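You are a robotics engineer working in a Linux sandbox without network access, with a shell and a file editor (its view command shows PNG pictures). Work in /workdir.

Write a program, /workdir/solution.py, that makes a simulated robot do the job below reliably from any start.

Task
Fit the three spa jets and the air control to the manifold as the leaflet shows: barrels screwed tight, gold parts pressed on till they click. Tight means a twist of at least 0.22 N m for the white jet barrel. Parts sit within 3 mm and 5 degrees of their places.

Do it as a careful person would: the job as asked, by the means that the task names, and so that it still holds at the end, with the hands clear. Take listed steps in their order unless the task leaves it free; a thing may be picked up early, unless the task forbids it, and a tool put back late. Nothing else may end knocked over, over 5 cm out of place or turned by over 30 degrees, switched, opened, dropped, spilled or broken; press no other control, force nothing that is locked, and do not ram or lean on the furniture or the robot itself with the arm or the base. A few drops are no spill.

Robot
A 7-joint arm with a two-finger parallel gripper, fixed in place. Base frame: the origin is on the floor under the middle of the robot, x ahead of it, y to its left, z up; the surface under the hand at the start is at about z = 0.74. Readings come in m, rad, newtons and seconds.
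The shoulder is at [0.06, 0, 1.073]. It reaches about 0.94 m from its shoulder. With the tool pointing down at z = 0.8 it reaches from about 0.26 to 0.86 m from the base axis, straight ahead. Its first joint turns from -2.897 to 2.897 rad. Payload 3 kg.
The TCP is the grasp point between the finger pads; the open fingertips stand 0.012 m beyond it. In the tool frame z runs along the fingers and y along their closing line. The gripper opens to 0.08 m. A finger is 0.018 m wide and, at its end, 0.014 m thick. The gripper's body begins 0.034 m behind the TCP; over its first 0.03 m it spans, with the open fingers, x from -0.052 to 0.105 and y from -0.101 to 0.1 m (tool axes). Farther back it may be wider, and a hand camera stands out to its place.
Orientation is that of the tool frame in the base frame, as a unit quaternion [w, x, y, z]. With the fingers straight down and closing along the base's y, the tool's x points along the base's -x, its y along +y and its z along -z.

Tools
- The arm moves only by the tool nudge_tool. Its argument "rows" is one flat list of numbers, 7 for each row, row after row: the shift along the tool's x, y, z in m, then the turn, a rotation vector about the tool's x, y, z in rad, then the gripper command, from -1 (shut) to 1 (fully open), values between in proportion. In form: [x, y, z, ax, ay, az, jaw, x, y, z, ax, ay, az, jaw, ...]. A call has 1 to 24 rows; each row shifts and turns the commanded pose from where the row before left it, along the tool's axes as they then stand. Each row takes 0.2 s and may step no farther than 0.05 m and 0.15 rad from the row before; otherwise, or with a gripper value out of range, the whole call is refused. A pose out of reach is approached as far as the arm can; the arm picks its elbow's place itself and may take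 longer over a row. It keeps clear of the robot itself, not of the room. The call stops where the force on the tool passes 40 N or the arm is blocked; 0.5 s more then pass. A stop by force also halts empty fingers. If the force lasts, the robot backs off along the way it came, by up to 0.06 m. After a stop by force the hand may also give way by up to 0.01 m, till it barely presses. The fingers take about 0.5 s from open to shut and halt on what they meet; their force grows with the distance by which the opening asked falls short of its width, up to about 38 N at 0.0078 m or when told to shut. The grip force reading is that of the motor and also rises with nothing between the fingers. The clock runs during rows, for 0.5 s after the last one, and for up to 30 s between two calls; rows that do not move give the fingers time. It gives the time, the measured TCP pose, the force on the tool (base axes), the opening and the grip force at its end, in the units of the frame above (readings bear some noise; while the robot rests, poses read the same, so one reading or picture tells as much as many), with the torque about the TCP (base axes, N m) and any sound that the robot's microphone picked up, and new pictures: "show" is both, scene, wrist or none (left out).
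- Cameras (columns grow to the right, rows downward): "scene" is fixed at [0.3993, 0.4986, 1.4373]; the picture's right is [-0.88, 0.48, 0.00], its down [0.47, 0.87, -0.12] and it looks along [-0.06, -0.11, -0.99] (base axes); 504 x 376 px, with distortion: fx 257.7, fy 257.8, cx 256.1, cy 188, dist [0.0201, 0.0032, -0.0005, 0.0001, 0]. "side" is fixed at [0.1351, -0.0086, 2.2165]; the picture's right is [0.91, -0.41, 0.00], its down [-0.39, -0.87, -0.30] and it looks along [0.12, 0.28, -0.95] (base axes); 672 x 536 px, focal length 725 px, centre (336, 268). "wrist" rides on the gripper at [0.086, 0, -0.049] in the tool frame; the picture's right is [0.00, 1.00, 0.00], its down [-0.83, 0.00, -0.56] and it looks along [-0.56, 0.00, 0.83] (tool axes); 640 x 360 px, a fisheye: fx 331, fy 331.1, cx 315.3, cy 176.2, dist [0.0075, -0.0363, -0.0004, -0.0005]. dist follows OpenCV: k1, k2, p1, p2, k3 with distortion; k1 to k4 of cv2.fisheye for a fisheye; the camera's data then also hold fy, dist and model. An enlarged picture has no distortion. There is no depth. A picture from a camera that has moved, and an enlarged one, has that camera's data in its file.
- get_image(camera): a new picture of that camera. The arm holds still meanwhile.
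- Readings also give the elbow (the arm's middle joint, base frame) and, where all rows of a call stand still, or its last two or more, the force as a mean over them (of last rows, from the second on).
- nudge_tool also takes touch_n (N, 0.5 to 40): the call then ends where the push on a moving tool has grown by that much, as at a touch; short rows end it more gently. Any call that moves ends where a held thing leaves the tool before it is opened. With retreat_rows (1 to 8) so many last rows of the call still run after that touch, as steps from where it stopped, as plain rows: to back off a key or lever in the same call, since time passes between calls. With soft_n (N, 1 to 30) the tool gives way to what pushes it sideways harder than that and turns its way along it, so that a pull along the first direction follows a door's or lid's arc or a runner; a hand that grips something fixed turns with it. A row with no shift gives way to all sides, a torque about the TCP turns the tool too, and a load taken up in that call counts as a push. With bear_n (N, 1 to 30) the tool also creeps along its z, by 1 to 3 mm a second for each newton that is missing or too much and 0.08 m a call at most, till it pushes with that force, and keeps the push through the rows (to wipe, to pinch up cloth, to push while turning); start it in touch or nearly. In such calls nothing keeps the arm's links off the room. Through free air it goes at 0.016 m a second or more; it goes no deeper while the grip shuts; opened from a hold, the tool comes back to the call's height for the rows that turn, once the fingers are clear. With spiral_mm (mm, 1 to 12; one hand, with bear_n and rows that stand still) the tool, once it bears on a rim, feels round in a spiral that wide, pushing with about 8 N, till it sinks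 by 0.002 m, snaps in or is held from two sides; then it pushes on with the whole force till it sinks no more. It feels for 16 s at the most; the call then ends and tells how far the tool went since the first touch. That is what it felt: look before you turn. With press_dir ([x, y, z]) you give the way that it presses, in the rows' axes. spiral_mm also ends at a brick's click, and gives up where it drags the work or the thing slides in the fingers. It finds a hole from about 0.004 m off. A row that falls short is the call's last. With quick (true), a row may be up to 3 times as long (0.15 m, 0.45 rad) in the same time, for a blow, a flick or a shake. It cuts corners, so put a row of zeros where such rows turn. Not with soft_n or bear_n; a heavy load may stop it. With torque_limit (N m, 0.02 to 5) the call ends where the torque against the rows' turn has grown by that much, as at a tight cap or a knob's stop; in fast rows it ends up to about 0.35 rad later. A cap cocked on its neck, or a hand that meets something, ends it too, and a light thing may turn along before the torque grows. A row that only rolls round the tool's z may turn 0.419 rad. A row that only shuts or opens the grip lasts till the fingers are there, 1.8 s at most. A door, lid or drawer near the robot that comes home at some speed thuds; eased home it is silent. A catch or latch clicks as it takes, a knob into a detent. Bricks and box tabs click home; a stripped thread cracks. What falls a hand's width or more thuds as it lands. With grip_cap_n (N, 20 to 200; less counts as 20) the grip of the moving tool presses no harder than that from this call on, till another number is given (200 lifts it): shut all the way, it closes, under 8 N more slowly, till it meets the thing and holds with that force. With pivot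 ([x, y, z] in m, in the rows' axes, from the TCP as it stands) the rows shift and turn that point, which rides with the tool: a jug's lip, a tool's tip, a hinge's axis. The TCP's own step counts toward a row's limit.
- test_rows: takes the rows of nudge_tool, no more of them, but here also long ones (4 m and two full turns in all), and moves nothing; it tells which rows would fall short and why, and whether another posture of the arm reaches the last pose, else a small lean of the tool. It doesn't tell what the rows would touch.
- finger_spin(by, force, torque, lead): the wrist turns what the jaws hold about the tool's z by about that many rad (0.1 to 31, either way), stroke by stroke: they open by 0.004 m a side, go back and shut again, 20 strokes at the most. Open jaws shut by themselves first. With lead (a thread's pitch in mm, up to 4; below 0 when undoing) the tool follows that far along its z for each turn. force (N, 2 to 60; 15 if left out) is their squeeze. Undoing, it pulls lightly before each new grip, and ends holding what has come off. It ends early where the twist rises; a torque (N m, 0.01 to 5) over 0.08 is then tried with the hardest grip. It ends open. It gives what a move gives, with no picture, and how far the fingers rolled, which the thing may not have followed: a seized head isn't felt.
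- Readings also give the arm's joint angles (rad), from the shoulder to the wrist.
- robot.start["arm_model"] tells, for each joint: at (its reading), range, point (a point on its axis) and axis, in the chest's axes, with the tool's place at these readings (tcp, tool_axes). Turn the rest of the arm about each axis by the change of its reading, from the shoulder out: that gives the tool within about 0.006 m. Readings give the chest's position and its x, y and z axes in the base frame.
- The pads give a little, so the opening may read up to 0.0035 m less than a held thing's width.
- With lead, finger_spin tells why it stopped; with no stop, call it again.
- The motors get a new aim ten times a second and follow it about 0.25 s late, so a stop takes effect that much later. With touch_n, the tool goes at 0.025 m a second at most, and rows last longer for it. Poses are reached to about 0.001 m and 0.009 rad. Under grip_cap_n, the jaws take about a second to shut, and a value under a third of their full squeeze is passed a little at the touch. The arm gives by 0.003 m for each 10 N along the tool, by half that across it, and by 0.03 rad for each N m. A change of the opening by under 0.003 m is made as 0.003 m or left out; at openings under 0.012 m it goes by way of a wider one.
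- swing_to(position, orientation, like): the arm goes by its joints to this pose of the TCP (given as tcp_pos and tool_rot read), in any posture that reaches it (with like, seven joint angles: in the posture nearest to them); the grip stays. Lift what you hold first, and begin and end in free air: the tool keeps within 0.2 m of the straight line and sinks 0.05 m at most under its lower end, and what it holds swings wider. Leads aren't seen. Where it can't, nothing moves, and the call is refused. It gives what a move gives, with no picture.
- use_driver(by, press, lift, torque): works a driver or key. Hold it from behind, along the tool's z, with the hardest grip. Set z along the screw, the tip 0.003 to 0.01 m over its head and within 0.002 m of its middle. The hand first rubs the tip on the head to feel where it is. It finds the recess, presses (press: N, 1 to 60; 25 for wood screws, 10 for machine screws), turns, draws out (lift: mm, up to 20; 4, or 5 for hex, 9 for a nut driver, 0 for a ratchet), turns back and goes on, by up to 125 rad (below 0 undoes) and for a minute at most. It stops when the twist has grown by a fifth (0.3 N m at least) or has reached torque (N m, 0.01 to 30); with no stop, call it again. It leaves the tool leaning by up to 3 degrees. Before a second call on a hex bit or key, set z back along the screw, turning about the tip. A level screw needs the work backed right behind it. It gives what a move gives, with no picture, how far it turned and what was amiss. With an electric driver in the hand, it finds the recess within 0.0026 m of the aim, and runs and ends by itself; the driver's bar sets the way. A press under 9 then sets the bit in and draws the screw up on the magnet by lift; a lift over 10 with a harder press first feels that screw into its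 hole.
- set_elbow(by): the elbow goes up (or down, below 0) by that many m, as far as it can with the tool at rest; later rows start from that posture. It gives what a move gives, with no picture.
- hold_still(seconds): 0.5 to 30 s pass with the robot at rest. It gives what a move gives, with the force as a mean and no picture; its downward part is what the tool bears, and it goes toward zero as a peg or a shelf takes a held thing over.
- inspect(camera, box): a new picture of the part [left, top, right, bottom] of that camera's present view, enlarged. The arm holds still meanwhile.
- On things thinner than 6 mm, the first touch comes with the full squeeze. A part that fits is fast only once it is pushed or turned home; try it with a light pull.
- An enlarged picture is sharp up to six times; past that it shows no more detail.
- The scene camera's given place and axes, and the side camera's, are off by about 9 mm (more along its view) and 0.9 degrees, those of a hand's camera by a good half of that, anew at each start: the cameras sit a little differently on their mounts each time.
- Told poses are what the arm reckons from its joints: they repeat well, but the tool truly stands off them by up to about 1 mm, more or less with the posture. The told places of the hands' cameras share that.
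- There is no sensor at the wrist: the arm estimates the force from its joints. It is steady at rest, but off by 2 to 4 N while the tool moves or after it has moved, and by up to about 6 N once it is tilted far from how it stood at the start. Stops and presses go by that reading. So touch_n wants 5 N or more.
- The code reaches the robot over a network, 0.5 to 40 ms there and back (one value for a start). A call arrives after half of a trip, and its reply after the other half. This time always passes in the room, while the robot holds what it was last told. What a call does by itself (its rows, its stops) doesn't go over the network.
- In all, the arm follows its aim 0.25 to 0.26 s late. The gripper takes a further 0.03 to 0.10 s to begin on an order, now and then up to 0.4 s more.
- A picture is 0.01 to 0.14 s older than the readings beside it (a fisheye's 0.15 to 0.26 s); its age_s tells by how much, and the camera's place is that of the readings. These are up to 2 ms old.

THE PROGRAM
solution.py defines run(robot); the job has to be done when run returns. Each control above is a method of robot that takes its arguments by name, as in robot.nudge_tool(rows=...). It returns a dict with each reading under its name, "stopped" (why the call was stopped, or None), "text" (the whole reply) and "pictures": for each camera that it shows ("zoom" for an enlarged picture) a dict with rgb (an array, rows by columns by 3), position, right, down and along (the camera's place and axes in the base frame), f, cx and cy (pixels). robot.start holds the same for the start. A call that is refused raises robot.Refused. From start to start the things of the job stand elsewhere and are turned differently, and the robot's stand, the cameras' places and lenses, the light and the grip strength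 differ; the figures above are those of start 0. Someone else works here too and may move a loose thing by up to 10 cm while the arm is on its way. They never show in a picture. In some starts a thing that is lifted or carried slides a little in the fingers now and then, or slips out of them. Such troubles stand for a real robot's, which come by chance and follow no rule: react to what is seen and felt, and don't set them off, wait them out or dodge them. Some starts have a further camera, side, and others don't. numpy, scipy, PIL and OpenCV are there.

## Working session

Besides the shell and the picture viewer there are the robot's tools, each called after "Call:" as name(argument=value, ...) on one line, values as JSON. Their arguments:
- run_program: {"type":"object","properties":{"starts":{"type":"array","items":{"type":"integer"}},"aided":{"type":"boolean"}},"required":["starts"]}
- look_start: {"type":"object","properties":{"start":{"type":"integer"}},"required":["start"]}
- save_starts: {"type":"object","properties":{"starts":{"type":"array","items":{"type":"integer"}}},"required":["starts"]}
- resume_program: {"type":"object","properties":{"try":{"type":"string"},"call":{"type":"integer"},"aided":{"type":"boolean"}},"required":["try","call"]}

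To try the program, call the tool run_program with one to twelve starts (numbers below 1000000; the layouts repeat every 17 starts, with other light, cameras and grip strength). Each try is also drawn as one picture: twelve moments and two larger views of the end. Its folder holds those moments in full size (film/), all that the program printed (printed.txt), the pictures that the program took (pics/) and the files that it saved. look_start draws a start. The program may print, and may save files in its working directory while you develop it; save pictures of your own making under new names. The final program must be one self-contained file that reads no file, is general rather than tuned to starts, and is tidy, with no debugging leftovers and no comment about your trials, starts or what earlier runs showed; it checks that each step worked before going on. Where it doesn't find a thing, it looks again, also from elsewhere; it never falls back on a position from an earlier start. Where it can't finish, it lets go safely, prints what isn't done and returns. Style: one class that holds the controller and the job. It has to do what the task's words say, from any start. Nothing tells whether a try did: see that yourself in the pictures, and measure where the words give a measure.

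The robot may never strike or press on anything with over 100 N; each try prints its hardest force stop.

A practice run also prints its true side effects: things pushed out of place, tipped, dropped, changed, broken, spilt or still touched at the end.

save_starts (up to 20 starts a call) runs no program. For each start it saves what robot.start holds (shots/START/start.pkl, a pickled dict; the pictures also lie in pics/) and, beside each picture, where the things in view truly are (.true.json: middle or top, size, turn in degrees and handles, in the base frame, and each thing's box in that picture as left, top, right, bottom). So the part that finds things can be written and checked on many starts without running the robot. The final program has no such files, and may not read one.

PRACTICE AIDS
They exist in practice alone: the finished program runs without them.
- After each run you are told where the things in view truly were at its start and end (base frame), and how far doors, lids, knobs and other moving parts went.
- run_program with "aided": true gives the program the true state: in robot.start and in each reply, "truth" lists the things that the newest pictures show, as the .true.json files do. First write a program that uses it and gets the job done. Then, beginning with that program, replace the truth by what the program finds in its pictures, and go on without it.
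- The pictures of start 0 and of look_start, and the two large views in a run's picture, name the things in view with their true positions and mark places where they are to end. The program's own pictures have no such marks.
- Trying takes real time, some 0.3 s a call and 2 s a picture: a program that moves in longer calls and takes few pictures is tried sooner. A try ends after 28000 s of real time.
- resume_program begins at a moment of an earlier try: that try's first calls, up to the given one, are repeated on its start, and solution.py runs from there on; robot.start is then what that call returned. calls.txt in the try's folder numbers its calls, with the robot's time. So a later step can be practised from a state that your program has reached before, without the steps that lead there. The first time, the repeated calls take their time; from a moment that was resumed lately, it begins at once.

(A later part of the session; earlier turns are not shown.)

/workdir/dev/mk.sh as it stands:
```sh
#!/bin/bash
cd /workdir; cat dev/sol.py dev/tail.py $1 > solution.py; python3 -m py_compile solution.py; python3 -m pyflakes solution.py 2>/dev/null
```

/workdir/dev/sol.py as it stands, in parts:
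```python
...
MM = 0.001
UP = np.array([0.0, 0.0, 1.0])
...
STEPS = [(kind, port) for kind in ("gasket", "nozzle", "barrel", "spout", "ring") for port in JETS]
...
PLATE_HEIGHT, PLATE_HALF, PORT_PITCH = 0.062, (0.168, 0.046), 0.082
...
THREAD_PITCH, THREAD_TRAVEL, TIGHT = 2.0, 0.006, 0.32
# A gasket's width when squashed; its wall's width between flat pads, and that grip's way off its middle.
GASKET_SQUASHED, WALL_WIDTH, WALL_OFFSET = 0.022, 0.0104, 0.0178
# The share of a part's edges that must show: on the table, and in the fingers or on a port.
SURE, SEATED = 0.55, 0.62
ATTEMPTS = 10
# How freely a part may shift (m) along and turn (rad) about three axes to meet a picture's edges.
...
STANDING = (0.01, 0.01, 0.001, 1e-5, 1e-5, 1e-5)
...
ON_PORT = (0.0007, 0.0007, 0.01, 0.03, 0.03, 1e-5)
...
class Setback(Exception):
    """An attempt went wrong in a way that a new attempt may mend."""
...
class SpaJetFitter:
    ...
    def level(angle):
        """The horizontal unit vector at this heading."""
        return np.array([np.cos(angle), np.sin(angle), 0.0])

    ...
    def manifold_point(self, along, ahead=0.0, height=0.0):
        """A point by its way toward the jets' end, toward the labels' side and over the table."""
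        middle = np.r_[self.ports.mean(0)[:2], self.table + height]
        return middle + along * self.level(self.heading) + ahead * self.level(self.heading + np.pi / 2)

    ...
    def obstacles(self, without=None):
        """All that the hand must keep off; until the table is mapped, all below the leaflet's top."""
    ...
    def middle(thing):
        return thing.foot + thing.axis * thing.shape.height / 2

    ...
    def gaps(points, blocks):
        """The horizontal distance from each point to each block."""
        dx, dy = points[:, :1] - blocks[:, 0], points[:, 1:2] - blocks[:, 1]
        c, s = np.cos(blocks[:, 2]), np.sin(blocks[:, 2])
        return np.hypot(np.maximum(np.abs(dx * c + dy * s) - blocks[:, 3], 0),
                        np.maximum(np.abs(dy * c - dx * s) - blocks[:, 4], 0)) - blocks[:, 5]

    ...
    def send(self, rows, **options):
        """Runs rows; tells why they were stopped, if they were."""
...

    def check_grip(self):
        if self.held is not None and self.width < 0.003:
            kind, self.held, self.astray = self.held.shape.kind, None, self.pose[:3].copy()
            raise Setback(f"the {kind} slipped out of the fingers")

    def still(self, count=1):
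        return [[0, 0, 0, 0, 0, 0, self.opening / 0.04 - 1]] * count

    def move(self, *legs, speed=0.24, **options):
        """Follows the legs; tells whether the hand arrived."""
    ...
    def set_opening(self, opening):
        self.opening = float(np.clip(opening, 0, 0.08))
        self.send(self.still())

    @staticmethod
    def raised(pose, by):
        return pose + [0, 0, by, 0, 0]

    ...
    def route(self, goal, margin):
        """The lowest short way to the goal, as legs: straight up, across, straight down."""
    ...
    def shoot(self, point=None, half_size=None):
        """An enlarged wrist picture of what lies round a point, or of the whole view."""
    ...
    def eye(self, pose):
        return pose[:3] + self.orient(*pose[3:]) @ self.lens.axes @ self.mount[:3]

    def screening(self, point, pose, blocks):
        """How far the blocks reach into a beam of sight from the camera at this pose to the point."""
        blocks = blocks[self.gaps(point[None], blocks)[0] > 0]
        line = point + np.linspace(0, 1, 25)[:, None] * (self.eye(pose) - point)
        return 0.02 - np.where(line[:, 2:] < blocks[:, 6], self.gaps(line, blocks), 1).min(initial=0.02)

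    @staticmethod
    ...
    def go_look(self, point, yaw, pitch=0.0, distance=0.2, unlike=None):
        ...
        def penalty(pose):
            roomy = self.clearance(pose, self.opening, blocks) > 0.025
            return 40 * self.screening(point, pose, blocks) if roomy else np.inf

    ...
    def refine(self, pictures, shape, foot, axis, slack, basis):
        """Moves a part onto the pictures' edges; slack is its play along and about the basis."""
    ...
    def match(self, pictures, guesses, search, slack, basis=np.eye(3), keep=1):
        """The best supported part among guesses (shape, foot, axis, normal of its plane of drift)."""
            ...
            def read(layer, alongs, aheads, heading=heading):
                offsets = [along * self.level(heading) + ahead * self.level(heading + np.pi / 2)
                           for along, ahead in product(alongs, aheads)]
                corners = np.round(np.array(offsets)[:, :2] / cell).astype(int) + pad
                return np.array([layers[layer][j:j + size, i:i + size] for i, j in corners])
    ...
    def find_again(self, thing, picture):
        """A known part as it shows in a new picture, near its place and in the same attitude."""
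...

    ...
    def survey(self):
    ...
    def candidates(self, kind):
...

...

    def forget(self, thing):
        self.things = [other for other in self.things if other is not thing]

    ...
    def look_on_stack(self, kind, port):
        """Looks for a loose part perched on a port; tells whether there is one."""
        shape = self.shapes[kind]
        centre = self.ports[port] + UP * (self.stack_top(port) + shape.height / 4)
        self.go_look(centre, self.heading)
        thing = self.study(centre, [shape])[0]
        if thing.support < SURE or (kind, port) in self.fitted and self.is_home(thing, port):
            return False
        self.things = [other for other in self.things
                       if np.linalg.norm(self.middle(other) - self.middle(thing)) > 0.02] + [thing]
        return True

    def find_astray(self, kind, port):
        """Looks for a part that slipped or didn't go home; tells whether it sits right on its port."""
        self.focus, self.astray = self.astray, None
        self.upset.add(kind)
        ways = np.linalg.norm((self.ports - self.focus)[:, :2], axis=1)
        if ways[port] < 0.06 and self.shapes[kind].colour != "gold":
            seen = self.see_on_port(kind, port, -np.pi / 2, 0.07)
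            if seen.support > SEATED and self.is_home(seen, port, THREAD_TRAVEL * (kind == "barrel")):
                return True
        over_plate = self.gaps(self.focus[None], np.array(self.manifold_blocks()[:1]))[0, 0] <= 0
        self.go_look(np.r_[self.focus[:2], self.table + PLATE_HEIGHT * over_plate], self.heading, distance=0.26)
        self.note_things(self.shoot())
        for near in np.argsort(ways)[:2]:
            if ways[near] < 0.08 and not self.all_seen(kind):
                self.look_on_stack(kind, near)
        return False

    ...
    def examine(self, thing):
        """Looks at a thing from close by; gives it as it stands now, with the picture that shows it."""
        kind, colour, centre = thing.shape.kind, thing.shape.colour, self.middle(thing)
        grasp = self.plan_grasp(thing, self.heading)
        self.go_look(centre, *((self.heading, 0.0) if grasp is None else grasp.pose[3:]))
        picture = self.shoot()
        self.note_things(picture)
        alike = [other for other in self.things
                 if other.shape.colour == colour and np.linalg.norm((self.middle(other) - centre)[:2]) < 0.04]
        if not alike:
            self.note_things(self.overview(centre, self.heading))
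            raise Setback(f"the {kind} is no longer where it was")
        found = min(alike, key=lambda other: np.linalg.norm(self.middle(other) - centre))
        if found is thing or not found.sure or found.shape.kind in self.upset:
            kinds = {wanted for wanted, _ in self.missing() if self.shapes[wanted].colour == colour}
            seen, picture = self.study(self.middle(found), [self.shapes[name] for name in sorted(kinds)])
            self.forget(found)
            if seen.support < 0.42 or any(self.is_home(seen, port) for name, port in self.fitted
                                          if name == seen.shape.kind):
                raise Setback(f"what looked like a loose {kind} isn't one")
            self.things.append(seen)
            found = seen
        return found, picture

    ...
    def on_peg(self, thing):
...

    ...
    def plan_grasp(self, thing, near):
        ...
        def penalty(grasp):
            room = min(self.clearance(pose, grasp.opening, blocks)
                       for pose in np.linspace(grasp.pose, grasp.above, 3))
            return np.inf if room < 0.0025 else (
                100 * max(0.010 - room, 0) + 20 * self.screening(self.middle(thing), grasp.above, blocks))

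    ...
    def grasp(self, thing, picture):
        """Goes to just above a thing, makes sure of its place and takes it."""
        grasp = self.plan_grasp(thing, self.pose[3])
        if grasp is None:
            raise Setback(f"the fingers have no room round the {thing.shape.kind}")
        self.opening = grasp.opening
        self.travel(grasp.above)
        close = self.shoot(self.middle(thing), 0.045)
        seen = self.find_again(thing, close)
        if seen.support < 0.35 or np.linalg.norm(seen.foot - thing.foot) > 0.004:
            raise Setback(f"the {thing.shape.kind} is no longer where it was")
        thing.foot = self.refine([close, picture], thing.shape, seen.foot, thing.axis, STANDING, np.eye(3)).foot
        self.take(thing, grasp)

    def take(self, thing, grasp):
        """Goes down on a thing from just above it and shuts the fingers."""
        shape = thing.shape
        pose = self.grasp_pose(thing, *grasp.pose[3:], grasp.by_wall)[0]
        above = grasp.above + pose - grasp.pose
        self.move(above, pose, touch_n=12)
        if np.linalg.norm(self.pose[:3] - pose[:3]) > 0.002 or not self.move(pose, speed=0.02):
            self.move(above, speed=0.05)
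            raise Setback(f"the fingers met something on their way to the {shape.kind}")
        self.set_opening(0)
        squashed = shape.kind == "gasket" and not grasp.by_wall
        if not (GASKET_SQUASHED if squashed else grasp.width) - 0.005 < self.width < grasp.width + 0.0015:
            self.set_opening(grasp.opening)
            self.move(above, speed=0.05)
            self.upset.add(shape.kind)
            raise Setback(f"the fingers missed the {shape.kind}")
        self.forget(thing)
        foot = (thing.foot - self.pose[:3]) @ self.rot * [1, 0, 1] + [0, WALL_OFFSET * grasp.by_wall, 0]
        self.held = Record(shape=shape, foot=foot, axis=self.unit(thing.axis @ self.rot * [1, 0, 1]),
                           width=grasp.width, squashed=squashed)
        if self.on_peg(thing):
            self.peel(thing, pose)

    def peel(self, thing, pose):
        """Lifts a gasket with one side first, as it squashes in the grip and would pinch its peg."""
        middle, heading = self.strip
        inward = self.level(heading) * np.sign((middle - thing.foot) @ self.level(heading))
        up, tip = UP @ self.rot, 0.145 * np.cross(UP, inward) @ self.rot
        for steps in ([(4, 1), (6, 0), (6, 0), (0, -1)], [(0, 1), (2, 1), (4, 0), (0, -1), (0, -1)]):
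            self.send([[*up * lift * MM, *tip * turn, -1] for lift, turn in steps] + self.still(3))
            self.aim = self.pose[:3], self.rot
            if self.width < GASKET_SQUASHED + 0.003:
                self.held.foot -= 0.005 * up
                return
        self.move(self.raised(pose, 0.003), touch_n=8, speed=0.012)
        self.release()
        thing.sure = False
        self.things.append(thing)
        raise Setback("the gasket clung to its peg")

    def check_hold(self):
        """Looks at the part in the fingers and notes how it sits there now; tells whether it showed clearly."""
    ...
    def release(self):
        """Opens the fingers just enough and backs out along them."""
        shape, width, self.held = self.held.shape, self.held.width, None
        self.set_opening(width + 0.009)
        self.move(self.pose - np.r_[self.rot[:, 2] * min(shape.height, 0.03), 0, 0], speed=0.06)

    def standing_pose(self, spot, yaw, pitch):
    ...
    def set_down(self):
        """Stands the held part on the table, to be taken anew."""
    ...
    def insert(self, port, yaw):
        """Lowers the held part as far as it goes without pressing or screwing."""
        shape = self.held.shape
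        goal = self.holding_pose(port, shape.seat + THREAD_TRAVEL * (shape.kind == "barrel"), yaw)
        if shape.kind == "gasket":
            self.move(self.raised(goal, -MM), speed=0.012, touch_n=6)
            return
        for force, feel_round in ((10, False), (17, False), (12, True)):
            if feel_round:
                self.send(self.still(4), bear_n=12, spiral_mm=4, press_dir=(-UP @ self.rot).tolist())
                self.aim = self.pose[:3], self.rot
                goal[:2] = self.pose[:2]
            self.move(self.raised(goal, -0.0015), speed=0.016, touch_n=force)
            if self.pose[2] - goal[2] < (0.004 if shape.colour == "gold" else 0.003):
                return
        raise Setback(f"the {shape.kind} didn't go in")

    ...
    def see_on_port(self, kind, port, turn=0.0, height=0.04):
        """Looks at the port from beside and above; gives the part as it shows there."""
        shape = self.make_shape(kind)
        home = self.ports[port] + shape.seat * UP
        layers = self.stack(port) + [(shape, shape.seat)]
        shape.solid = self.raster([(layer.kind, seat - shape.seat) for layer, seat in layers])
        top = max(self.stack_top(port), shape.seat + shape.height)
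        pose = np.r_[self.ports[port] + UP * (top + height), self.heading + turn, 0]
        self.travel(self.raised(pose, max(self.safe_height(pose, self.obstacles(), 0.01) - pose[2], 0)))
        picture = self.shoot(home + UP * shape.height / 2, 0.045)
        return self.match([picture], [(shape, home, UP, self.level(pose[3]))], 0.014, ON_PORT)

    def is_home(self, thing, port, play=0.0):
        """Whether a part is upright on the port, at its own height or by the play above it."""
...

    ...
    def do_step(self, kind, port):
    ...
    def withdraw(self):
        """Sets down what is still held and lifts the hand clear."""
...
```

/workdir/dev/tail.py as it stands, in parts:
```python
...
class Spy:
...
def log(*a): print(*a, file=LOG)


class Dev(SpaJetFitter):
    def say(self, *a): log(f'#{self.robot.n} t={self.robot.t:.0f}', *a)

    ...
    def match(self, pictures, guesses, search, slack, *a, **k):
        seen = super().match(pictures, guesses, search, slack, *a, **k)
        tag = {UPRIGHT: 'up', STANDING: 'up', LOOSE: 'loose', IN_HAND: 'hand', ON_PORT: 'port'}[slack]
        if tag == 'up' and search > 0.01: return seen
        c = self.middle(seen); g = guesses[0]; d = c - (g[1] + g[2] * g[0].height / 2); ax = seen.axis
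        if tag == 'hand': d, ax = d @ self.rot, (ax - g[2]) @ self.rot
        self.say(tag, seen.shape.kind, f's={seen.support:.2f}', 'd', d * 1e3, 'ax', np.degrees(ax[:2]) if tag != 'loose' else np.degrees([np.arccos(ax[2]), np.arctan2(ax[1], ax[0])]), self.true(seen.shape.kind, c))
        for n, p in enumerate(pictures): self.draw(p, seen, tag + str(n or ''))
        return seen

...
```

View /tmp/m.png

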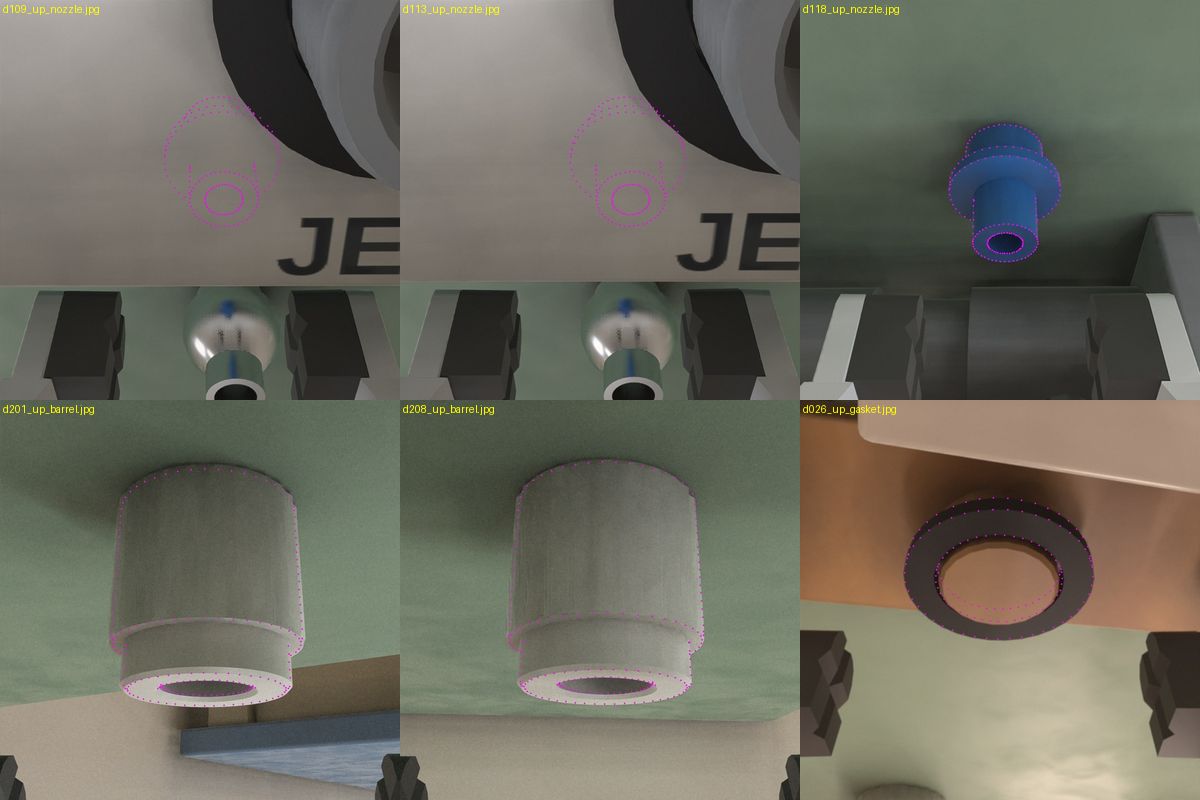

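```bash
cd /workdir && cp dev/sol.py dev/sol_v2.py && python3 - <<'EOF'
import re
p='dev/sol.py'; s=open(p).read()
def rep(a,b,n=1):
    global s
    assert s.count(a)==n,(a,s.count(a))
    s=s.replace(a,b)

rep('''# A gasket's width when squashed; its wall's width between flat pads, and that grip's way off its middle.
GASKET_SQUASHED, WALL_WIDTH, WALL_OFFSET = 0.022, 0.0104, 0.0178
''','''# A gasket's width when squashed from outside.
GASKET_SQUASHED = 0.022
# Its wall's width between flat pads, the opening that holds it lightly, and that grip's way off its middle.
WALL_WIDTH, WALL_GRIP, WALL_OFFSET = 0.0104, 0.006, 0.0178
''')
rep("ATTEMPTS = 10","ATTEMPTS = 14")
rep('''    def check_grip(self):
        if self.held is not None and self.width < 0.003:
''','''    def gripping(self):
        """Whether something keeps the fingers from closing as far as they were told."""
        return self.width > self.opening + 0.0013

    def check_grip(self):
        if self.held is not None and not self.gripping():
''')
rep('''        self.opening = float(np.clip(opening, 0, 0.08))
        self.send(self.still())
''','''        self.opening = float(np.clip(opening, 0, 0.08))
        for _ in range(3):
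            if not self.send(self.still()):
                break
''')
rep('''        """How far the blocks reach into a beam of sight from the camera at this pose to the point."""
        blocks = blocks[self.gaps(point[None], blocks)[0] > 0]
        line = point + np.linspace(0, 1, 25)[:, None] * (self.eye(pose) - point)
        return 0.02 - np.where(line[:, 2:] < blocks[:, 6], self.gaps(line, blocks), 1).min(initial=0.02)
''','''        """How much the blocks crowd the camera's sight of a point from this pose: 0 if not, 1 and more if they hide it."""
        blocks = blocks[self.gaps(point[None], blocks)[0] > 0]
        line = point + np.linspace(0, 1, 50)[:, None] * (self.eye(pose) - point)
        room = np.where(line[:, 2:] < blocks[:, 6], self.gaps(line, blocks), 1).min(initial=0.02)
        return 1 - room / 0.02 + 3 * (room <= 0)
''')
rep("return 40 * self.screening(point, pose, blocks) if roomy","return 0.8 * self.screening(point, pose, blocks) if roomy")
rep("100 * max(0.010 - room, 0) + 20 * self.screening(","100 * max(0.010 - room, 0) + 0.4 * self.screening(")
rep('''        if thing.support < SURE or (kind, port) in self.fitted and self.is_home(thing, port):
            return False
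''','''        if thing.support < SURE or self.is_fitted(thing):
            return False
''')
rep('''            if seen.support < 0.42 or any(self.is_home(seen, port) for name, port in self.fitted
                                          if name == seen.shape.kind):
''','''            if seen.support < 0.42 or self.is_fitted(seen):
''')
rep('''    def forget(self, thing):
''','''    def is_fitted(self, thing):
        """Whether what was seen is one of the parts already in place."""
        rise = (thing.shape.seat + thing.shape.height / 2) * UP
        return any(np.linalg.norm(self.ports[port] + rise - self.middle(thing)) < 0.008
                   for kind, port in self.fitted if kind == thing.shape.kind)

    def forget(self, thing):
''')
rep('''        close = self.shoot(self.middle(thing), 0.045)
        seen = self.find_again(thing, close)
        if seen.support < 0.35 or np.linalg.norm(seen.foot - thing.foot) > 0.004:
            raise Setback(f"the {thing.shape.kind} is no longer where it was")
        thing.foot = self.refine([close, picture], thing.shape, seen.foot, thing.axis, STANDING, np.eye(3)).foot
        self.take(thing, grasp)
''','''        close = self.shoot(self.middle(thing), 0.045)
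        seen = self.find_again(thing, close)
        if seen.support > 0.35 and np.linalg.norm(seen.foot - thing.foot) < 0.004:
            thing.foot = self.refine([close, picture], thing.shape, seen.foot, thing.axis, STANDING, np.eye(3)).foot
        elif self.screening(self.middle(thing), self.pose, self.obstacles(without=thing)) < 1:
            raise Setback(f"the {thing.shape.kind} is no longer where it was")
        self.take(thing, grasp)
''')
rep('''        self.set_opening(0)
        squashed = shape.kind''','''        self.set_opening(WALL_GRIP * grasp.by_wall)
        squashed = shape.kind''')
rep('''        if not (GASKET_SQUASHED if squashed else grasp.width) - 0.005 < self.width < grasp.width + 0.0015:
''','''        least = (GASKET_SQUASHED if squashed else grasp.width) - 0.005
        if not (self.gripping() and least < self.width < grasp.width + 0.0015):
''')
rep('''                           width=grasp.width, squashed=squashed)
        if self.on_peg(thing):
            self.peel(thing, pose)
''','''                           width=grasp.width, by_wall=grasp.by_wall, squashed=squashed)
        if self.on_peg(thing):
            self.peel(thing, pose)
        self.ease_out()

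    def ease_out(self):
        """Draws the held part sideways, if the plate's edge overhangs it."""
        shape, centre = self.held.shape, self.pose[:3] + self.rot @ self.middle(self.held)
        sides = np.array([self.level(self.heading), self.level(self.heading + np.pi / 2)])
        place = sides @ (centre - self.manifold_point(0))
        lean = np.linalg.norm((self.rot @ self.held.axis)[:2])
        lack = np.add(PLATE_HALF, shape.radius + lean * shape.height / 2 + 0.005) - np.abs(place)
        if centre[2] < self.ports[0, 2] and lack.min() > 0:
            side, lifted = lack.argmin(), self.raised(self.pose, 0.004)
            self.move(lifted, lifted + np.r_[np.copysign(lack[side], place[side]) * sides[side], 0, 0], touch_n=12)
''')
rep('''        """Opens the fingers just enough and backs out along them."""
        shape, width, self.held = self.held.shape, self.held.width, None
        self.set_opening(width + 0.009)
        self.move(self.pose - np.r_[self.rot[:, 2] * min(shape.height, 0.03), 0, 0], speed=0.06)
''','''        """Opens the fingers just enough and backs out along them; a finger inside a gasket must come out bare."""
        held, self.held = self.held, None
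        self.set_opening(held.width + 0.009)
        self.move(self.pose - np.r_[self.rot[:, 2] * np.clip(held.shape.height, 0.008, 0.03), 0, 0], speed=0.06)
        if held.by_wall:
            self.set_opening(WALL_GRIP)
            if self.gripping():
                self.held = held
                raise Setback("the gasket clung to a finger")
''')
rep('''        self.things.append(thing)
        self.focus = self.middle(thing)
        self.release()
''','''        self.release()
        self.things.append(thing)
        self.focus = self.middle(thing)
''')
rep('''            self.move(self.raised(goal, -MM), speed=0.012, touch_n=6)
            return
''','''            self.move(self.raised(goal, 0.002), speed=0.012, touch_n=6)
            self.move(self.raised(goal, -MM), speed=0.005, touch_n=6)
            return
''')
rep('''        return self.match([picture], [(shape, home, UP, self.level(pose[3]))], 0.014, ON_PORT)
''','''        guesses = [(shape, home + lift * UP, UP, self.level(pose[3])) for lift in {0, self.play(kind)}]
        return self.match([picture], guesses, 0.014, ON_PORT, keep=2)

    @staticmethod
    def play(kind):
        """How high over its home a part rests when it is only put on."""
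        return THREAD_TRAVEL if kind == "barrel" else 0
''')
rep('''self.is_home(seen, port, THREAD_TRAVEL * (kind == "barrel"))''','self.is_home(seen, port, self.play(kind))')
rep('''shape.seat + THREAD_TRAVEL * (shape.kind == "barrel"), yaw)''','shape.seat + self.play(shape.kind), yaw)')
open(p,'w').write(s)

p='dev/tail.py'; s=open(p).read()
rep("g = guesses[0];","g = guesses[len(guesses) // 2 if tag == 'hand' else 0];")
open(p,'w').write(s)
EOF
dev/mk.sh; ls runs/025_start3/pics | sed -n '1,6p'; ls runs/025_start3/pics | grep -E "^(21[0-9]|22[0-9])"; ls runs/025_start3/*.pkl | tr '\n' ' '; ls dev
```

```text
000_scene.json
000_scene.png
000_side.json
000_side.png
000_wrist.json
000_wrist.png
215_zoom.json
215_zoom.png
217_zoom.json
217_zoom.png
219_zoom.json
219_zoom.png
225_zoom.json
225_zoom.png
runs/025_start3/state021.pkl runs/025_start3/state049.pkl runs/025_start3/state077.pkl runs/025_start3/state105.pkl runs/025_start3/state109.pkl runs/025_start3/state113.pkl runs/025_start3/state129.pkl runs/025_start3/state144.pkl runs/025_start3/state159.pkl runs/025_start3/state181.pkl runs/025_start3/state203.pkl runs/025_start3/state218.pkl runs/025_start3/state222.pkl runs/025_start3/state226.pkl runs/025_start3/state237.pkl runs/025_start3/state252.pkl runs/025_start3/state267.pkl runs/025_start3/state283.pkl runs/025_start3/state298.pkl runs/025_start3/state313.pkl runs/025_start3/state329.pkl runs/025_start3/state344.pkl ba.npy
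base.py
c1.py
cal.pkl
e1.py
e2.py
e3.py
e4.py
e5.py
e5lib.py
e6.py
lg.sh
mk.sh
mont.py
off.py
sol.py
sol_half.py
sol_v1.py
sol_v2.py
st.pkl
t1.py
t2.py
t3.log
t3.py
t4.py
t5.py
t6.py
t7.py
t8.py
t9.py
tail.py
v1.py
vz.py
x.py
```

```bash
cd /workdir && cat dev/off.py | head -50; sed -n '214,228p' runs/025_start3/calls.txt | cut -c1-120; cat runs/025_start3/pics/217_zoom.json; ls runs/025_start3/pics | wc -l
```

```text
import sys; sys.path.insert(0,'/workdir/dev')
from sol import *
import pickle,glob,time,json
np.set_printoptions(precision=1, suppress=True, linewidth=200)
NAMES={'gasket':'gasket','nozzle':'nozzle','barrel':'barrel','spout':'spout','ring':'ring','spool':'spool','knob':'cap'}
def logs(only=None):
    for d in sorted(glob.glob('/workdir/runs/01[34]_start*')):
        if only and d[-2:] not in only: continue
        st,log=pickle.load(open(d+'/log.pkl','rb')); j=SpaJetFitter(Record(start=st))
        pics=[j.develop(l[3],l[1]) for l in log if l[0]!='move']
        truth={(t['name'],tuple(t['centre'])) for l in log if l[0]!='move' for t in l[4]}
        yield d,j,pics,truth
214 498.6 s nudge_tool
215 499.9 s nudge_tool
216 501.4 s nudge_tool
217 503.0 s nudge_tool
218 503.0 s inspect
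219 507.2 s nudge_tool
220 507.2 s inspect
221 511.4 s nudge_tool
222 511.5 s inspect
223 515.6 s nudge_tool
224 515.6 s inspect
225 519.9 s nudge_tool
226 519.9 s inspect
227 524.1 s nudge_tool
228 524.1 s inspect
{"position": [0.095, 0.5659, 0.9562], "right": [-0.7083, -0.7059, -0.0026], "down": [-0.5838, 0.5835, 0.5645], "along": [-0.3971, 0.4013, -0.8254], "f": 303.7, "cx": 320.5, "cy": 371.6, "age_s": 0.181}192
```

```bash
cd /workdir && cat > dev/drop.py <<'EOF'


class Dropper(Dev):
    """Drops every part once on its way to the port."""
    armed = False
    skipped = ()
    chance = 1.0

    def carry(self, port):
        key = (self.held.shape.kind, port)
        if key not in self.dropped:
            self.dropped.add(key)
            self.armed = self.rng.random() < self.chance
        return super().carry(port)

    def travel(self, goal):
        if self.armed and self.held is not None:
            self.armed = False
            rows = self.rows(self.route(goal, 0.02), 0.15)
            k = int(self.rng.integers(1, len(rows) + 1))
            held, self.held = self.held, None
            tail = [r[:6] + [(held.width + 0.012) / 0.04 - 1] for r in (rows + self.still(2))[k:k + 2]]
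            self.send(rows[:k] + tail)
            self.aim = self.pose[:3], self.rot
            self.robot.hold_still(seconds=1.0)
            self.held = held
            way = (self.pose[:3] - self.manifold_point(0)) 
            self.say('DROP', held.shape.kind, f'{k}/{len(rows)} along {way @ self.level(self.heading) * 1e3:.0f} ahead {way @ self.level(self.heading + np.pi / 2) * 1e3:.0f} foot over table {(self.pose[:3] + self.rot @ held.foot)[2] * 1e3 - self.table * 1e3:.0f}')
            self.send(self.still())
        return super().travel(goal)

    def missing(self):
        return [s for s in super().missing()]

    def all_seen(self, kind):
        return len(self.candidates(kind)) >= sum(w == kind for w, _ in self.missing()) - self.lost.get(kind, 0)

    def run(self):
        self.dropped, self.lost, bad = set(), {}, set()
        self.rng = np.random.default_rng(int(abs(self.robot.start['pictures']['scene']['position'][0]) * 1e4))
        self.survey()
        for kind, port in STEPS:
            if port in bad or (kind, port) in self.fitted: continue
            try:
                self.do_step(kind, port)
                self.say('OK', kind, port)
            except Unfinished as e:
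                self.say('FAILED', kind, port, e); bad.add(port); self.lost[kind] = self.lost.get(kind, 0) + 1; self.astray = None
                if self.held is not None:
                    try: self.set_down()
                    except Setback: pass
        self.withdraw()


ATTEMPTS = 8


def run(robot):
    job = Dropper(Spy(robot))
    try:
        job.run()
    except Exception:
        log(traceback.format_exc()); raise
    job.say('END')
EOF
dev/mk.sh dev/drop.py
```

```text
(no output)
```

Call:
run_program(starts=[7,8,9,10], aided=true)

```text
start 7: the program crashed; ended at 126 s after 69 calls; force stops 0; side effects: none; picture: runs/027_start7/film.png
truly, at the start (base frame, m): black gasket middle [0.575, -0.127, 0.76], turned -132.0 degrees; blue nozzle middle [0.36, -0.135, 0.754], turned 26.0 degrees; silver ball spout middle [0.259, -0.361, 0.756], turned -19.0 degrees; black gasket middle [0.635, -0.181, 0.76], turned -132.0 degrees; blue nozzle middle [0.505, -0.069, 0.754], turned -51.0 degrees; silver ball spout middle [0.451, -0.366, 0.756], turned -70.0 degrees; black gasket middle [0.694, -0.234, 0.76], turned -132.0 degrees; blue nozzle middle [0.538, -0.319, 0.754], turned 121.0 degrees; silver ball spout middle [0.35, -0.447, 0.756], turned 88.0 degrees; red air spool middle [0.079, -0.555, 0.76], turned -169.0 degrees; white jet barrel middle [0.411, -0.181, 0.763], turned 72.0 degrees; gold face ring middle [0.048, -0.486, 0.752], turned -146.0 degrees; white jet barrel middle [0.665, -0.039, 0.763], turned 10.0 degrees; gold face ring middle [0.176, -0.327, 0.752], turned 135.0 degrees; white jet barrel middle [0.849, -0.152, 0.763], turned 100.0 degrees; gold face ring middle [0.146, -0.698, 0.752], turned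 -162.0 degrees
truly, at the end (base frame, m): black gasket middle [0.575, -0.127, 0.76], turned -132.0 degrees; blue nozzle middle [0.36, -0.135, 0.754], turned 26.0 degrees; silver ball spout middle [0.259, -0.361, 0.756], turned -19.0 degrees; black gasket middle [0.635, -0.181, 0.76], turned -132.0 degrees; blue nozzle middle [0.505, -0.069, 0.754], turned -51.0 degrees; silver ball spout middle [0.451, -0.366, 0.756], turned -70.0 degrees; black gasket middle [0.694, -0.234, 0.76], turned -132.0 degrees; blue nozzle middle [0.538, -0.319, 0.754], turned 121.0 degrees; silver ball spout middle [0.35, -0.447, 0.756], turned 88.0 degrees; red air spool middle [0.079, -0.555, 0.76], turned -169.0 degrees; white jet barrel middle [0.411, -0.181, 0.763], turned 72.0 degrees; gold face ring middle [0.048, -0.486, 0.752], turned -146.0 degrees; white jet barrel middle [0.665, -0.039, 0.763], turned 10.0 degrees; gold face ring middle [0.176, -0.327, 0.752], turned 135.0 degrees; white jet barrel middle [0.849, -0.152, 0.763], turned 100.0 degrees; gold face ring middle [0.146, -0.698, 0.752], turned -162.0 degrees
Looking for the manifold again: the hand didn't get to its place.
Looking for the manifold again: the hand didn't get to its place.
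Looking for the manifold again: the hand didn't get to its place.
Traceback (most recent call last):
  File "solution.py", line 1699, in run
    job.run()
    ~~~~~~~^^
  File "solution.py", line 1679, in run
    self.survey()
    ~~~~~~~~~~~^^
  File "solution.py", line 1573, in survey
    super().survey()
    ~~~~~~~~~~~~~~^^
  File "solution.py", line 976, in survey
    raise Unfinished("the manifold's ports couldn't be measured")
<run_path>.Unfinished: the manifold's ports couldn't be measured

start 8: the program ran to its end; ended at 488 s after 347 calls; force stops 0; side effects: none; picture: runs/027_start8/film.png
truly, at the start (base frame, m): black gasket middle [0.157, 0.462, 0.76], turned -32.0 degrees; blue nozzle middle [-0.045, 0.646, 0.754], turned 68.0 degrees; silver ball spout middle [0.598, -0.088, 0.756], turned 149.0 degrees; black gasket middle [0.199, 0.529, 0.76], turned -32.0 degrees; blue nozzle middle [0.282, 0.365, 0.754], turned 114.0 degrees; silver ball spout middle [0.743, 0.054, 0.756], turned 124.0 degrees; black gasket middle [0.242, 0.597, 0.76], turned -32.0 degrees; blue nozzle middle [0.198, 0.376, 0.754], turned -122.0 degrees; silver ball spout middle [0.378, 0.219, 0.756], turned -83.0 degrees; red air spool middle [0.587, 0.063, 0.76], turned 114.0 degrees; white jet barrel middle [0.318, 0.671, 0.763], turned 74.0 degrees; gold face ring middle [0.685, -0.069, 0.752], turned 11.0 degrees; white jet barrel middle [0.124, 0.614, 0.763], turned 56.0 degrees; gold face ring middle [0.655, 0.245, 0.752], turned 4.0 degrees; white jet barrel middle [0.225, 0.735, 0.763], turned -4.0 degrees; gold face ring middle [0.657, 0.11, 0.752], turned 140.0 degrees
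truly, at the end (base frame, m): black gasket middle [0.45, 0.321, 0.804], turned -92.0 degrees; blue nozzle middle [-0.045, 0.646, 0.754], turned 68.0 degrees; silver ball spout middle [0.598, -0.088, 0.756], turned 149.0 degrees; black gasket middle [0.392, 0.379, 0.804], turned 80.0 degrees; blue nozzle middle [0.284, 0.364, 0.754], turned 112.0 degrees; silver ball spout middle [0.743, 0.054, 0.756], turned 124.0 degrees; black gasket middle [0.153, 0.513, 0.75], turned 94.0 degrees; blue nozzle middle [0.198, 0.376, 0.754], turned -122.0 degrees; silver ball spout middle [0.378, 0.219, 0.756], turned -83.0 degrees; red air spool middle [0.587, 0.063, 0.76], turned 114.0 degrees; white jet barrel middle [0.318, 0.671, 0.763], turned 74.0 degrees; gold face ring middle [0.685, -0.069, 0.752], turned 11.0 degrees; white jet barrel middle [0.124, 0.614, 0.763], turned 56.0 degrees; gold face ring middle [0.655, 0.245, 0.752], turned 4.0 degrees; white jet barrel middle [0.225, 0.735, 0.763], turned -4.0 degrees; gold face ring middle [0.657, 0.11, 0.752], turned 140.0 degrees
The gasket for port 2: the gasket slipped out of the fingers.
The gasket for port 2: the gasket had shifted in the fingers.
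The gasket for port 3: the gasket slipped out of the fingers.
The gasket for port 4: the gasket slipped out of the fingers.
The gasket for port 4: the hand didn't get to its place.
The gasket for port 4: the hand didn't get to its place.
The gasket for port 4: the hand didn't get to its place.
The gasket for port 4: the hand didn't get to its place.
The gasket for port 4: the hand didn't get to its place.
The gasket for port 4: the hand didn't get to its place.
The gasket for port 4: the hand didn't get to its place.
The nozzle for port 2: the hand didn't get to its place.
The nozzle for port 2: the hand didn't get to its place.
The nozzle for port 2: the hand didn't get to its place.
The nozzle for port 2: the hand didn't get to its place.
The nozzle for port 2: the hand didn't get to its place.
The nozzle for port 2: the hand didn't get to its place.
The nozzle for port 2: the hand didn't get to its place.
The nozzle for port 2: the hand didn't get to its place.
The nozzle for port 3: the hand didn't get to its place.
The nozzle for port 3: the hand didn't get to its place.
The nozzle for port 3: the hand didn't get to its place.
The nozzle for port 3: the hand didn't get to its place.
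The nozzle for port 3: the hand didn't get to its place.
The nozzle for port 3: the hand didn't get to its place.
The nozzle for port 3: the hand didn't get to its place.
The nozzle for port 3: the hand didn't get to its place.
The spool for port 1: the hand didn't get to its place.
The spool for port 1: the hand didn't get to its place.
The spool for port 1: the hand didn't get to its place.
The spool for port 1: the hand didn't get to its place.
The spool for port 1: the hand didn't get to its place.
The spool for port 1: the hand didn't get to its place.
The spool for port 1: the hand didn't get to its place.
The spool for port 1: the hand didn't get to its place.
Clearing the hand: the hand didn't get to its place.
Clearing the hand: the hand didn't get to its place.

start 9: the program ran to its end; ended at 1135 s after 499 calls; force stops 21, the hardest at 59 N; side effects: none; picture: runs/027_start9/film.png
truly, at the start (base frame, m): black gasket middle [0.171, 0.558, 0.76], turned -60.0 degrees; blue nozzle middle [0.122, 0.481, 0.754], turned 61.0 degrees; silver ball spout middle [0.299, 0.233, 0.756], turned -104.0 degrees; black gasket middle [0.24, 0.599, 0.76], turned -60.0 degrees; blue nozzle middle [0.224, 0.285, 0.754], turned 9.0 degrees; silver ball spout middle [0.744, 0.037, 0.756], turned -155.0 degrees; black gasket middle [0.31, 0.639, 0.76], turned -60.0 degrees; blue nozzle middle [0.47, 0.424, 0.754], turned 17.0 degrees; silver ball spout middle [0.569, 0.29, 0.756], turned 61.0 degrees; red air spool middle [0.423, 0.081, 0.76], turned -93.0 degrees; white jet barrel middle [0.152, 0.339, 0.763], turned -108.0 degrees; gold face ring middle [0.62, 0.014, 0.752], turned 62.0 degrees; white jet barrel middle [0.02, 0.635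, 0.763], turned 137.0 degrees; gold face ring middle [0.624, 0.181, 0.752], turned 22.0 degrees; white jet barrel middle [0.281, 0.812, 0.763], turned 137.0 degrees; gold face ring middle [0.446, 0.19, 0.752], turned -173.0 degrees
truly, at the end (base frame, m): black gasket middle [0.366, 0.42, 0.824], turned -68.0 degrees; blue nozzle middle [0.122, 0.481, 0.754], turned 61.0 degrees; silver ball spout middle [0.299, 0.233, 0.756], turned -104.0 degrees; black gasket middle [0.432, 0.573, 0.762], turned 20.0 degrees; blue nozzle middle [0.224, 0.285, 0.754], turned 9.0 degrees; silver ball spout middle [0.744, 0.037, 0.756], turned -155.0 degrees; black gasket middle [0.351, 0.413, 0.818], turned -98.0 degrees; blue nozzle middle [0.47, 0.424, 0.754], turned 17.0 degrees; silver ball spout middle [0.569, 0.29, 0.756], turned 61.0 degrees; red air spool middle [0.473, 0.299, 0.826], turned -120.0 degrees; white jet barrel middle [0.152, 0.339, 0.763], turned -108.0 degrees; gold face ring middle [0.62, 0.014, 0.752], turned 62.0 degrees; white jet barrel middle [0.02, 0.635, 0.763], turned 137.0 degrees; gold face ring middle [0.624, 0.181, 0.752], turned 22.0 degrees; white jet barrel middle [0.281, 0.812, 0.763], turned 137.0 degrees; gold face ring middle [0.446, 0.19, 0.752], turned -173.0 degrees
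The gasket for port 2: the gasket slipped out of the fingers.
The gasket for port 2: the hand didn't get to its place.
The gasket for port 2: the hand didn't get to its place.
The gasket for port 2: the hand didn't get to its place.
The gasket for port 2: the hand didn't get to its place.
The gasket for port 2: the hand didn't get to its place.
The gasket for port 2: the gasket had shifted in the fingers.
The gasket for port 2: the gasket is no longer where it was.
The gasket for port 3: the gasket slipped out of the fingers.
The gasket for port 3: the gasket doesn't sit right.
The gasket for port 3: the gasket slipped out of the fingers.
The spool for port 1: the spool slipped out of the fingers.
The cap for port 1: the cap slipped out of the fingers.

start 10: the program ran to its end; ended at 2680 s after 1552 calls; force stops 1, the hardest at 40 N; side effects: none; picture: runs/027_start10/film.png
truly, at the start (base frame, m): black gasket middle [0.46, -0.041, 0.76], turned -131.0 degrees; blue nozzle middle [0.544, 0.038, 0.754], turned -44.0 degrees; silver ball spout middle [0.3, -0.213, 0.756], turned -35.0 degrees; black gasket middle [0.52, -0.093, 0.76], turned -131.0 degrees; blue nozzle middle [0.535, 0.099, 0.754], turned 178.0 degrees; silver ball spout middle [0.096, -0.38, 0.756], turned 57.0 degrees; black gasket middle [0.58, -0.146, 0.76], turned -131.0 degrees; blue nozzle middle [0.688, -0.085, 0.754], turned 93.0 degrees; silver ball spout middle [-0.031, -0.633, 0.756], turned 171.0 degrees; red air spool middle [0.189, -0.614, 0.76], turned 161.0 degrees; white jet barrel middle [0.792, -0.001, 0.763], turned -7.0 degrees; gold face ring middle [0.188, -0.452, 0.752], turned -6.0 degrees; white jet barrel middle [0.397, -0.158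, 0.763], turned 98.0 degrees; gold face ring middle [0.326, -0.628, 0.752], turned -128.0 degrees; white jet barrel middle [0.639, 0.072, 0.763], turned 75.0 degrees; gold face ring middle [0.088, -0.698, 0.752], turned -12.0 degrees
truly, at the end (base frame, m): black gasket middle [0.423, -0.293, 0.818], turned -89.0 degrees; blue nozzle middle [0.544, 0.038, 0.754], turned -44.0 degrees; silver ball spout middle [0.3, -0.213, 0.756], turned -35.0 degrees; black gasket middle [0.744, -0.201, 0.742], turned -58.0 degrees; blue nozzle middle [0.535, 0.099, 0.754], turned 178.0 degrees; silver ball spout middle [0.096, -0.38, 0.756], turned 57.0 degrees; black gasket middle [0.418, -0.289, 0.828], turned -129.0 degrees; blue nozzle middle [0.688, -0.085, 0.754], turned 93.0 degrees; silver ball spout middle [-0.031, -0.633, 0.756], turned 171.0 degrees; red air spool middle [0.175, -0.615, 0.76], turned 167.0 degrees; white jet barrel middle [0.792, -0.001, 0.763], turned -7.0 degrees; gold face ring middle [0.188, -0.452, 0.752], turned -6.0 degrees; white jet barrel middle [0.397, -0.158, 0.763], turned 98.0 degrees; gold face ring middle [0.326, -0.628, 0.752], turned -128.0 degrees; white jet barrel middle [0.639, 0.072, 0.763], turned 75.0 degrees; gold face ring middle [0.088, -0.698, 0.752], turned -12.0 degrees
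The gasket for port 2: the gasket slipped out of the fingers.
The gasket for port 2: no gasket could be taken upright.
The gasket for port 2: no gasket could be taken upright.
The gasket for port 2: the hand didn't get to its place.
The gasket for port 2: the hand didn't get to its place.
The gasket for port 2: the hand didn't get to its place.
The gasket for port 2: the hand didn't get to its place.
The gasket for port 2: the hand didn't get to its place.
The gasket for port 3: the gasket slipped out of the fingers.
The gasket for port 3: the fingers have no room round the gasket.
The gasket for port 3: the fingers have no room round the gasket.
The gasket for port 3: the fingers have no room round the gasket.
The gasket for port 3: the gasket doesn't sit right.
The gasket for port 3: the fingers have no room round the gasket.
The gasket for port 3: the fingers have no room round the gasket.
The gasket for port 3: the hand didn't get to its place.
The gasket for port 4: the hand didn't get to its place.
The gasket for port 4: the hand didn't get to its place.
The gasket for port 4: the hand didn't get to its place.
The gasket for port 4: the hand didn't get to its place.
The gasket for port 4: the hand didn't get to its place.
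The gasket for port 4: the hand didn't get to its place.
The gasket for port 4: the hand didn't get to its place.
The gasket for port 4: the hand didn't get to its place.
The spool for port 1: the fingers met something on their way to the spool.
The spool for port 1: no spool could be taken upright.
The spool for port 1: no spool could be taken upright.
The spool for port 1: no spool could be taken upright.
The spool for port 1: no spool could be taken upright.
The spool for port 1: no spool could be taken upright.
The spool for port 1: no spool could be taken upright.
The spool for port 1: no spool could be taken upright.
```

```bash
cd /workdir && head -30 runs/027_start7/log.txt | cut -c1-260; echo; head -12 runs/027_start7/calls.txt; echo; grep -n -m1 -B22 -A6 "didn't get" runs/027_start8/log.txt | cut -c1-260
```

```text
   #20 nudge_tool {} ['out of reach, approached as far as the arm can: row 6 (row 6: joint 1 at its end (1 is at the shoulder); short'] F [0.7, 1.3, 0.7] z 909.4
   #21 nudge_tool {} ['out of reach, approached as far as the arm can: row 2 (row 2: joint 1 at its end (1 is at the shoulder); short'] F [-0.4, 0.7, 1.3] z 910.9
   #22 nudge_tool {} ['out of reach, approached as far as the arm can: row 2 (row 2: joint 1 at its end (1 is at the shoulder); short'] F [0.8, 0.8, 1.2] z 910.7
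   #23 nudge_tool {} ['out of reach, approached as far as the arm can: row 2 (row 2: joint 1 at its end (1 is at the shoulder); short'] F [0.8, 0.5, 1.3] z 910.7
   #43 nudge_tool {} ['out of reach, approached as far as the arm can: row 6 (row 6: joint 1 at its end (1 is at the shoulder); short'] F [0.5, 1.8, 1.4] z 909.8
   #44 nudge_tool {} ['out of reach, approached as far as the arm can: row 2 (row 2: joint 1 at its end (1 is at the shoulder); short'] F [0.3, 0.9, 0.5] z 910.7
   #45 nudge_tool {} ['out of reach, approached as far as the arm can: row 2 (row 2: joint 1 at its end (1 is at the shoulder); short'] F [0.2, 0.7, 0.5] z 910.7
   #46 nudge_tool {} ['out of reach, approached as far as the arm can: row 2 (row 2: joint 1 at its end (1 is at the shoulder); short'] F [0.4, 0.1, 0.3] z 910.7
   #66 nudge_tool {} ['out of reach, approached as far as the arm can: row 6 (row 6: joint 1 at its end (1 is at the shoulder); short'] F [0.0, 1.8, 0.5] z 909.4
   #67 nudge_tool {} ['out of reach, approached as far as the arm can: row 2 (row 2: joint 1 at its end (1 is at the shoulder); short'] F [0.7, 0.2, 0.2] z 909.7
   #68 nudge_tool {} ['out of reach, approached as far as the arm can: row 2 (row 2: joint 1 at its end (1 is at the shoulder); short'] F [0.4, 0.0, 0.5] z 909.8
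   #69 nudge_tool {} ['out of reach, approached as far as the arm can: row 2 (row 2: joint 1 at its end (1 is at the shoulder); short'] F [0.5, 1.8, 1.0] z 910.8
Traceback (most recent call last):
  File "solution.py", line 1699, in run
    job.run()
    ~~~~~~~^^
  File "solution.py", line 1679, in run
    self.survey()
    ~~~~~~~~~~~^^
  File "solution.py", line 1573, in survey
    super().survey()
    ~~~~~~~~~~~~~~^^
  File "solution.py", line 976, in survey
    raise Unfinished("the manifold's ports couldn't be measured")
<run_path>.Unfinished: the manifold's ports couldn't be measured


1 1.2 s nudge_tool
2 7.1 s nudge_tool
3 7.1 s inspect
4 11.6 s nudge_tool
5 11.6 s inspect
6 16.2 s nudge_tool
7 16.2 s inspect
8 22.3 s nudge_tool
9 22.4 s inspect
10 24.3 s nudge_tool
11 24.3 s inspect
12 26.3 s nudge_tool

74-#166 t=287 held [-0.4 17.8 12.2] w=8.5
75-#168 t=292 DROP gasket 14/17 along 123 ahead -17 foot over table 102
76-#169 t=293 SETBACK the gasket slipped out of the fingers
77-#169 t=293 ===== gasket 3
78-#171 t=297 port gasket s=0.45 d [ 0.5  0.8 13.3] ax [-0.3 -0.2] true-off [ 57.6 -58.4 -13.3] tilt 180
79-#173 t=302 up nozzle s=0.33 d [ 9.3  0.3 -0. ] ax [ 0. -0.] true-off [-8.5 -0.7 -0.4] tilt 0
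80-#173 t=302 things - [('nozzle', [197, 376, 754])] + [('nozzle?', [198, 377, 754]), ('barrel?', [279, 491, 763])]
81-#177 t=307 loose gasket s=0.32 d [ 0.6 -0.5 -0. ] ax [177.6 168.5] true-off [ 57.5 -57.  -19. ] tilt 180
82-#177 t=307 loose gasket s=0.43 d [ 0.1 -0.4 -5.6] ax [ 11.5 -61.3] true-off [ 58.  -57.1 -13.5] tilt 180
83-#177 t=307 overview [392.4 377.8 740. ]
84-#179 t=318 overview [477.4 462.5 740. ]
85-#181 t=322 overview [208.8 561.8 740. ]
86-#183 t=326 things - [('barrel?', [282, 494, 763]), ('nozzle?', [196, 376, 754])] + [('nozzle', [198, 376, 754]), ('gasket', [283, 487, 742])]
87-#189 t=341 loose gasket s=0.64 d [-0.3  0.5  1.9] ax [176.6 -28.7] true-off [ 0.3 -0.1  2.2] tilt 170
88-#189 t=341 loose gasket s=0.95 d [-0.4  0.5  4.5] ax [169.5 -47.8] true-off [ 0.5 -0.1 -0.5] tilt 170
89-#191 t=354 up gasket s=0.89 d [0.6 0.  0. ] ax [-7.   7.7] true-off [-0.1 -0.1 -0.5] tilt 170
90-#191 t=354 take gasket [283.  487.4 745.1] s=0.95 yaw -0.83 pitch -0.20 room 8
91-#195 t=360 held [1.2 0.  8.9] w=24.0
92-   #196 nudge_tool {} ["out of reach, approached as far as the arm can: row 9 (row 9: the arm would meet the robot's body; short by 0."] F [-0.2, -1.1, 1.8] z 798.6
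93-   #197 nudge_tool {} ["out of reach, approached as far as the arm can: row 1 (row 1: the arm would meet the robot's body; short by 0."] F [0.2, -1.6, 0.6] z 799.7
94-   #198 nudge_tool {} ["out of reach, approached as far as the arm can: row 1 (row 1: the arm would meet the robot's body; short by 0."] F [0.2, -1.5, 0.5] z 799.7
95-   #199 nudge_tool {} ["out of reach, approached as far as the arm can: row 1 (row 1: the arm would meet the robot's body; short by 0."] F [0.2, -1.5, 0.6] z 799.7
96:#199 t=365 SETBACK the hand didn't get to its place
97-   #200 nudge_tool {} ["out of reach, approached as far as the arm can: row 2 (row 2: the arm would meet the robot's body; short by 0."] F [0.2, -1.4, 0.6] z 799.7
98-   #201 nudge_tool {} ["out of reach, approached as far as the arm can: row 1 (row 1: the arm would meet the robot's body; short by 0."] F [0.1, -1.5, 0.7] z 799.7
99-   #202 nudge_tool {} ["out of reach, approached as far as the arm can: row 1 (row 1: the arm would meet the robot's body; short by 0."] F [0.1, -1.5, 0.6] z 799.7
100-   #203 nudge_tool {} ["out of reach, approached as far as the arm can: row 1 (row 1: the arm would meet the robot's body; short by 0."] F [0.2, -1.5, 0.6] z 799.7
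101-#203 t=368 ===== gasket 3
102-   #204 nudge_tool {} ["out of reach, approached as far as the arm can: row 2 (row 2: the arm would meet the robot's body; short by 0."] F [0.1, -1.5, 0.6] z 799.7
```

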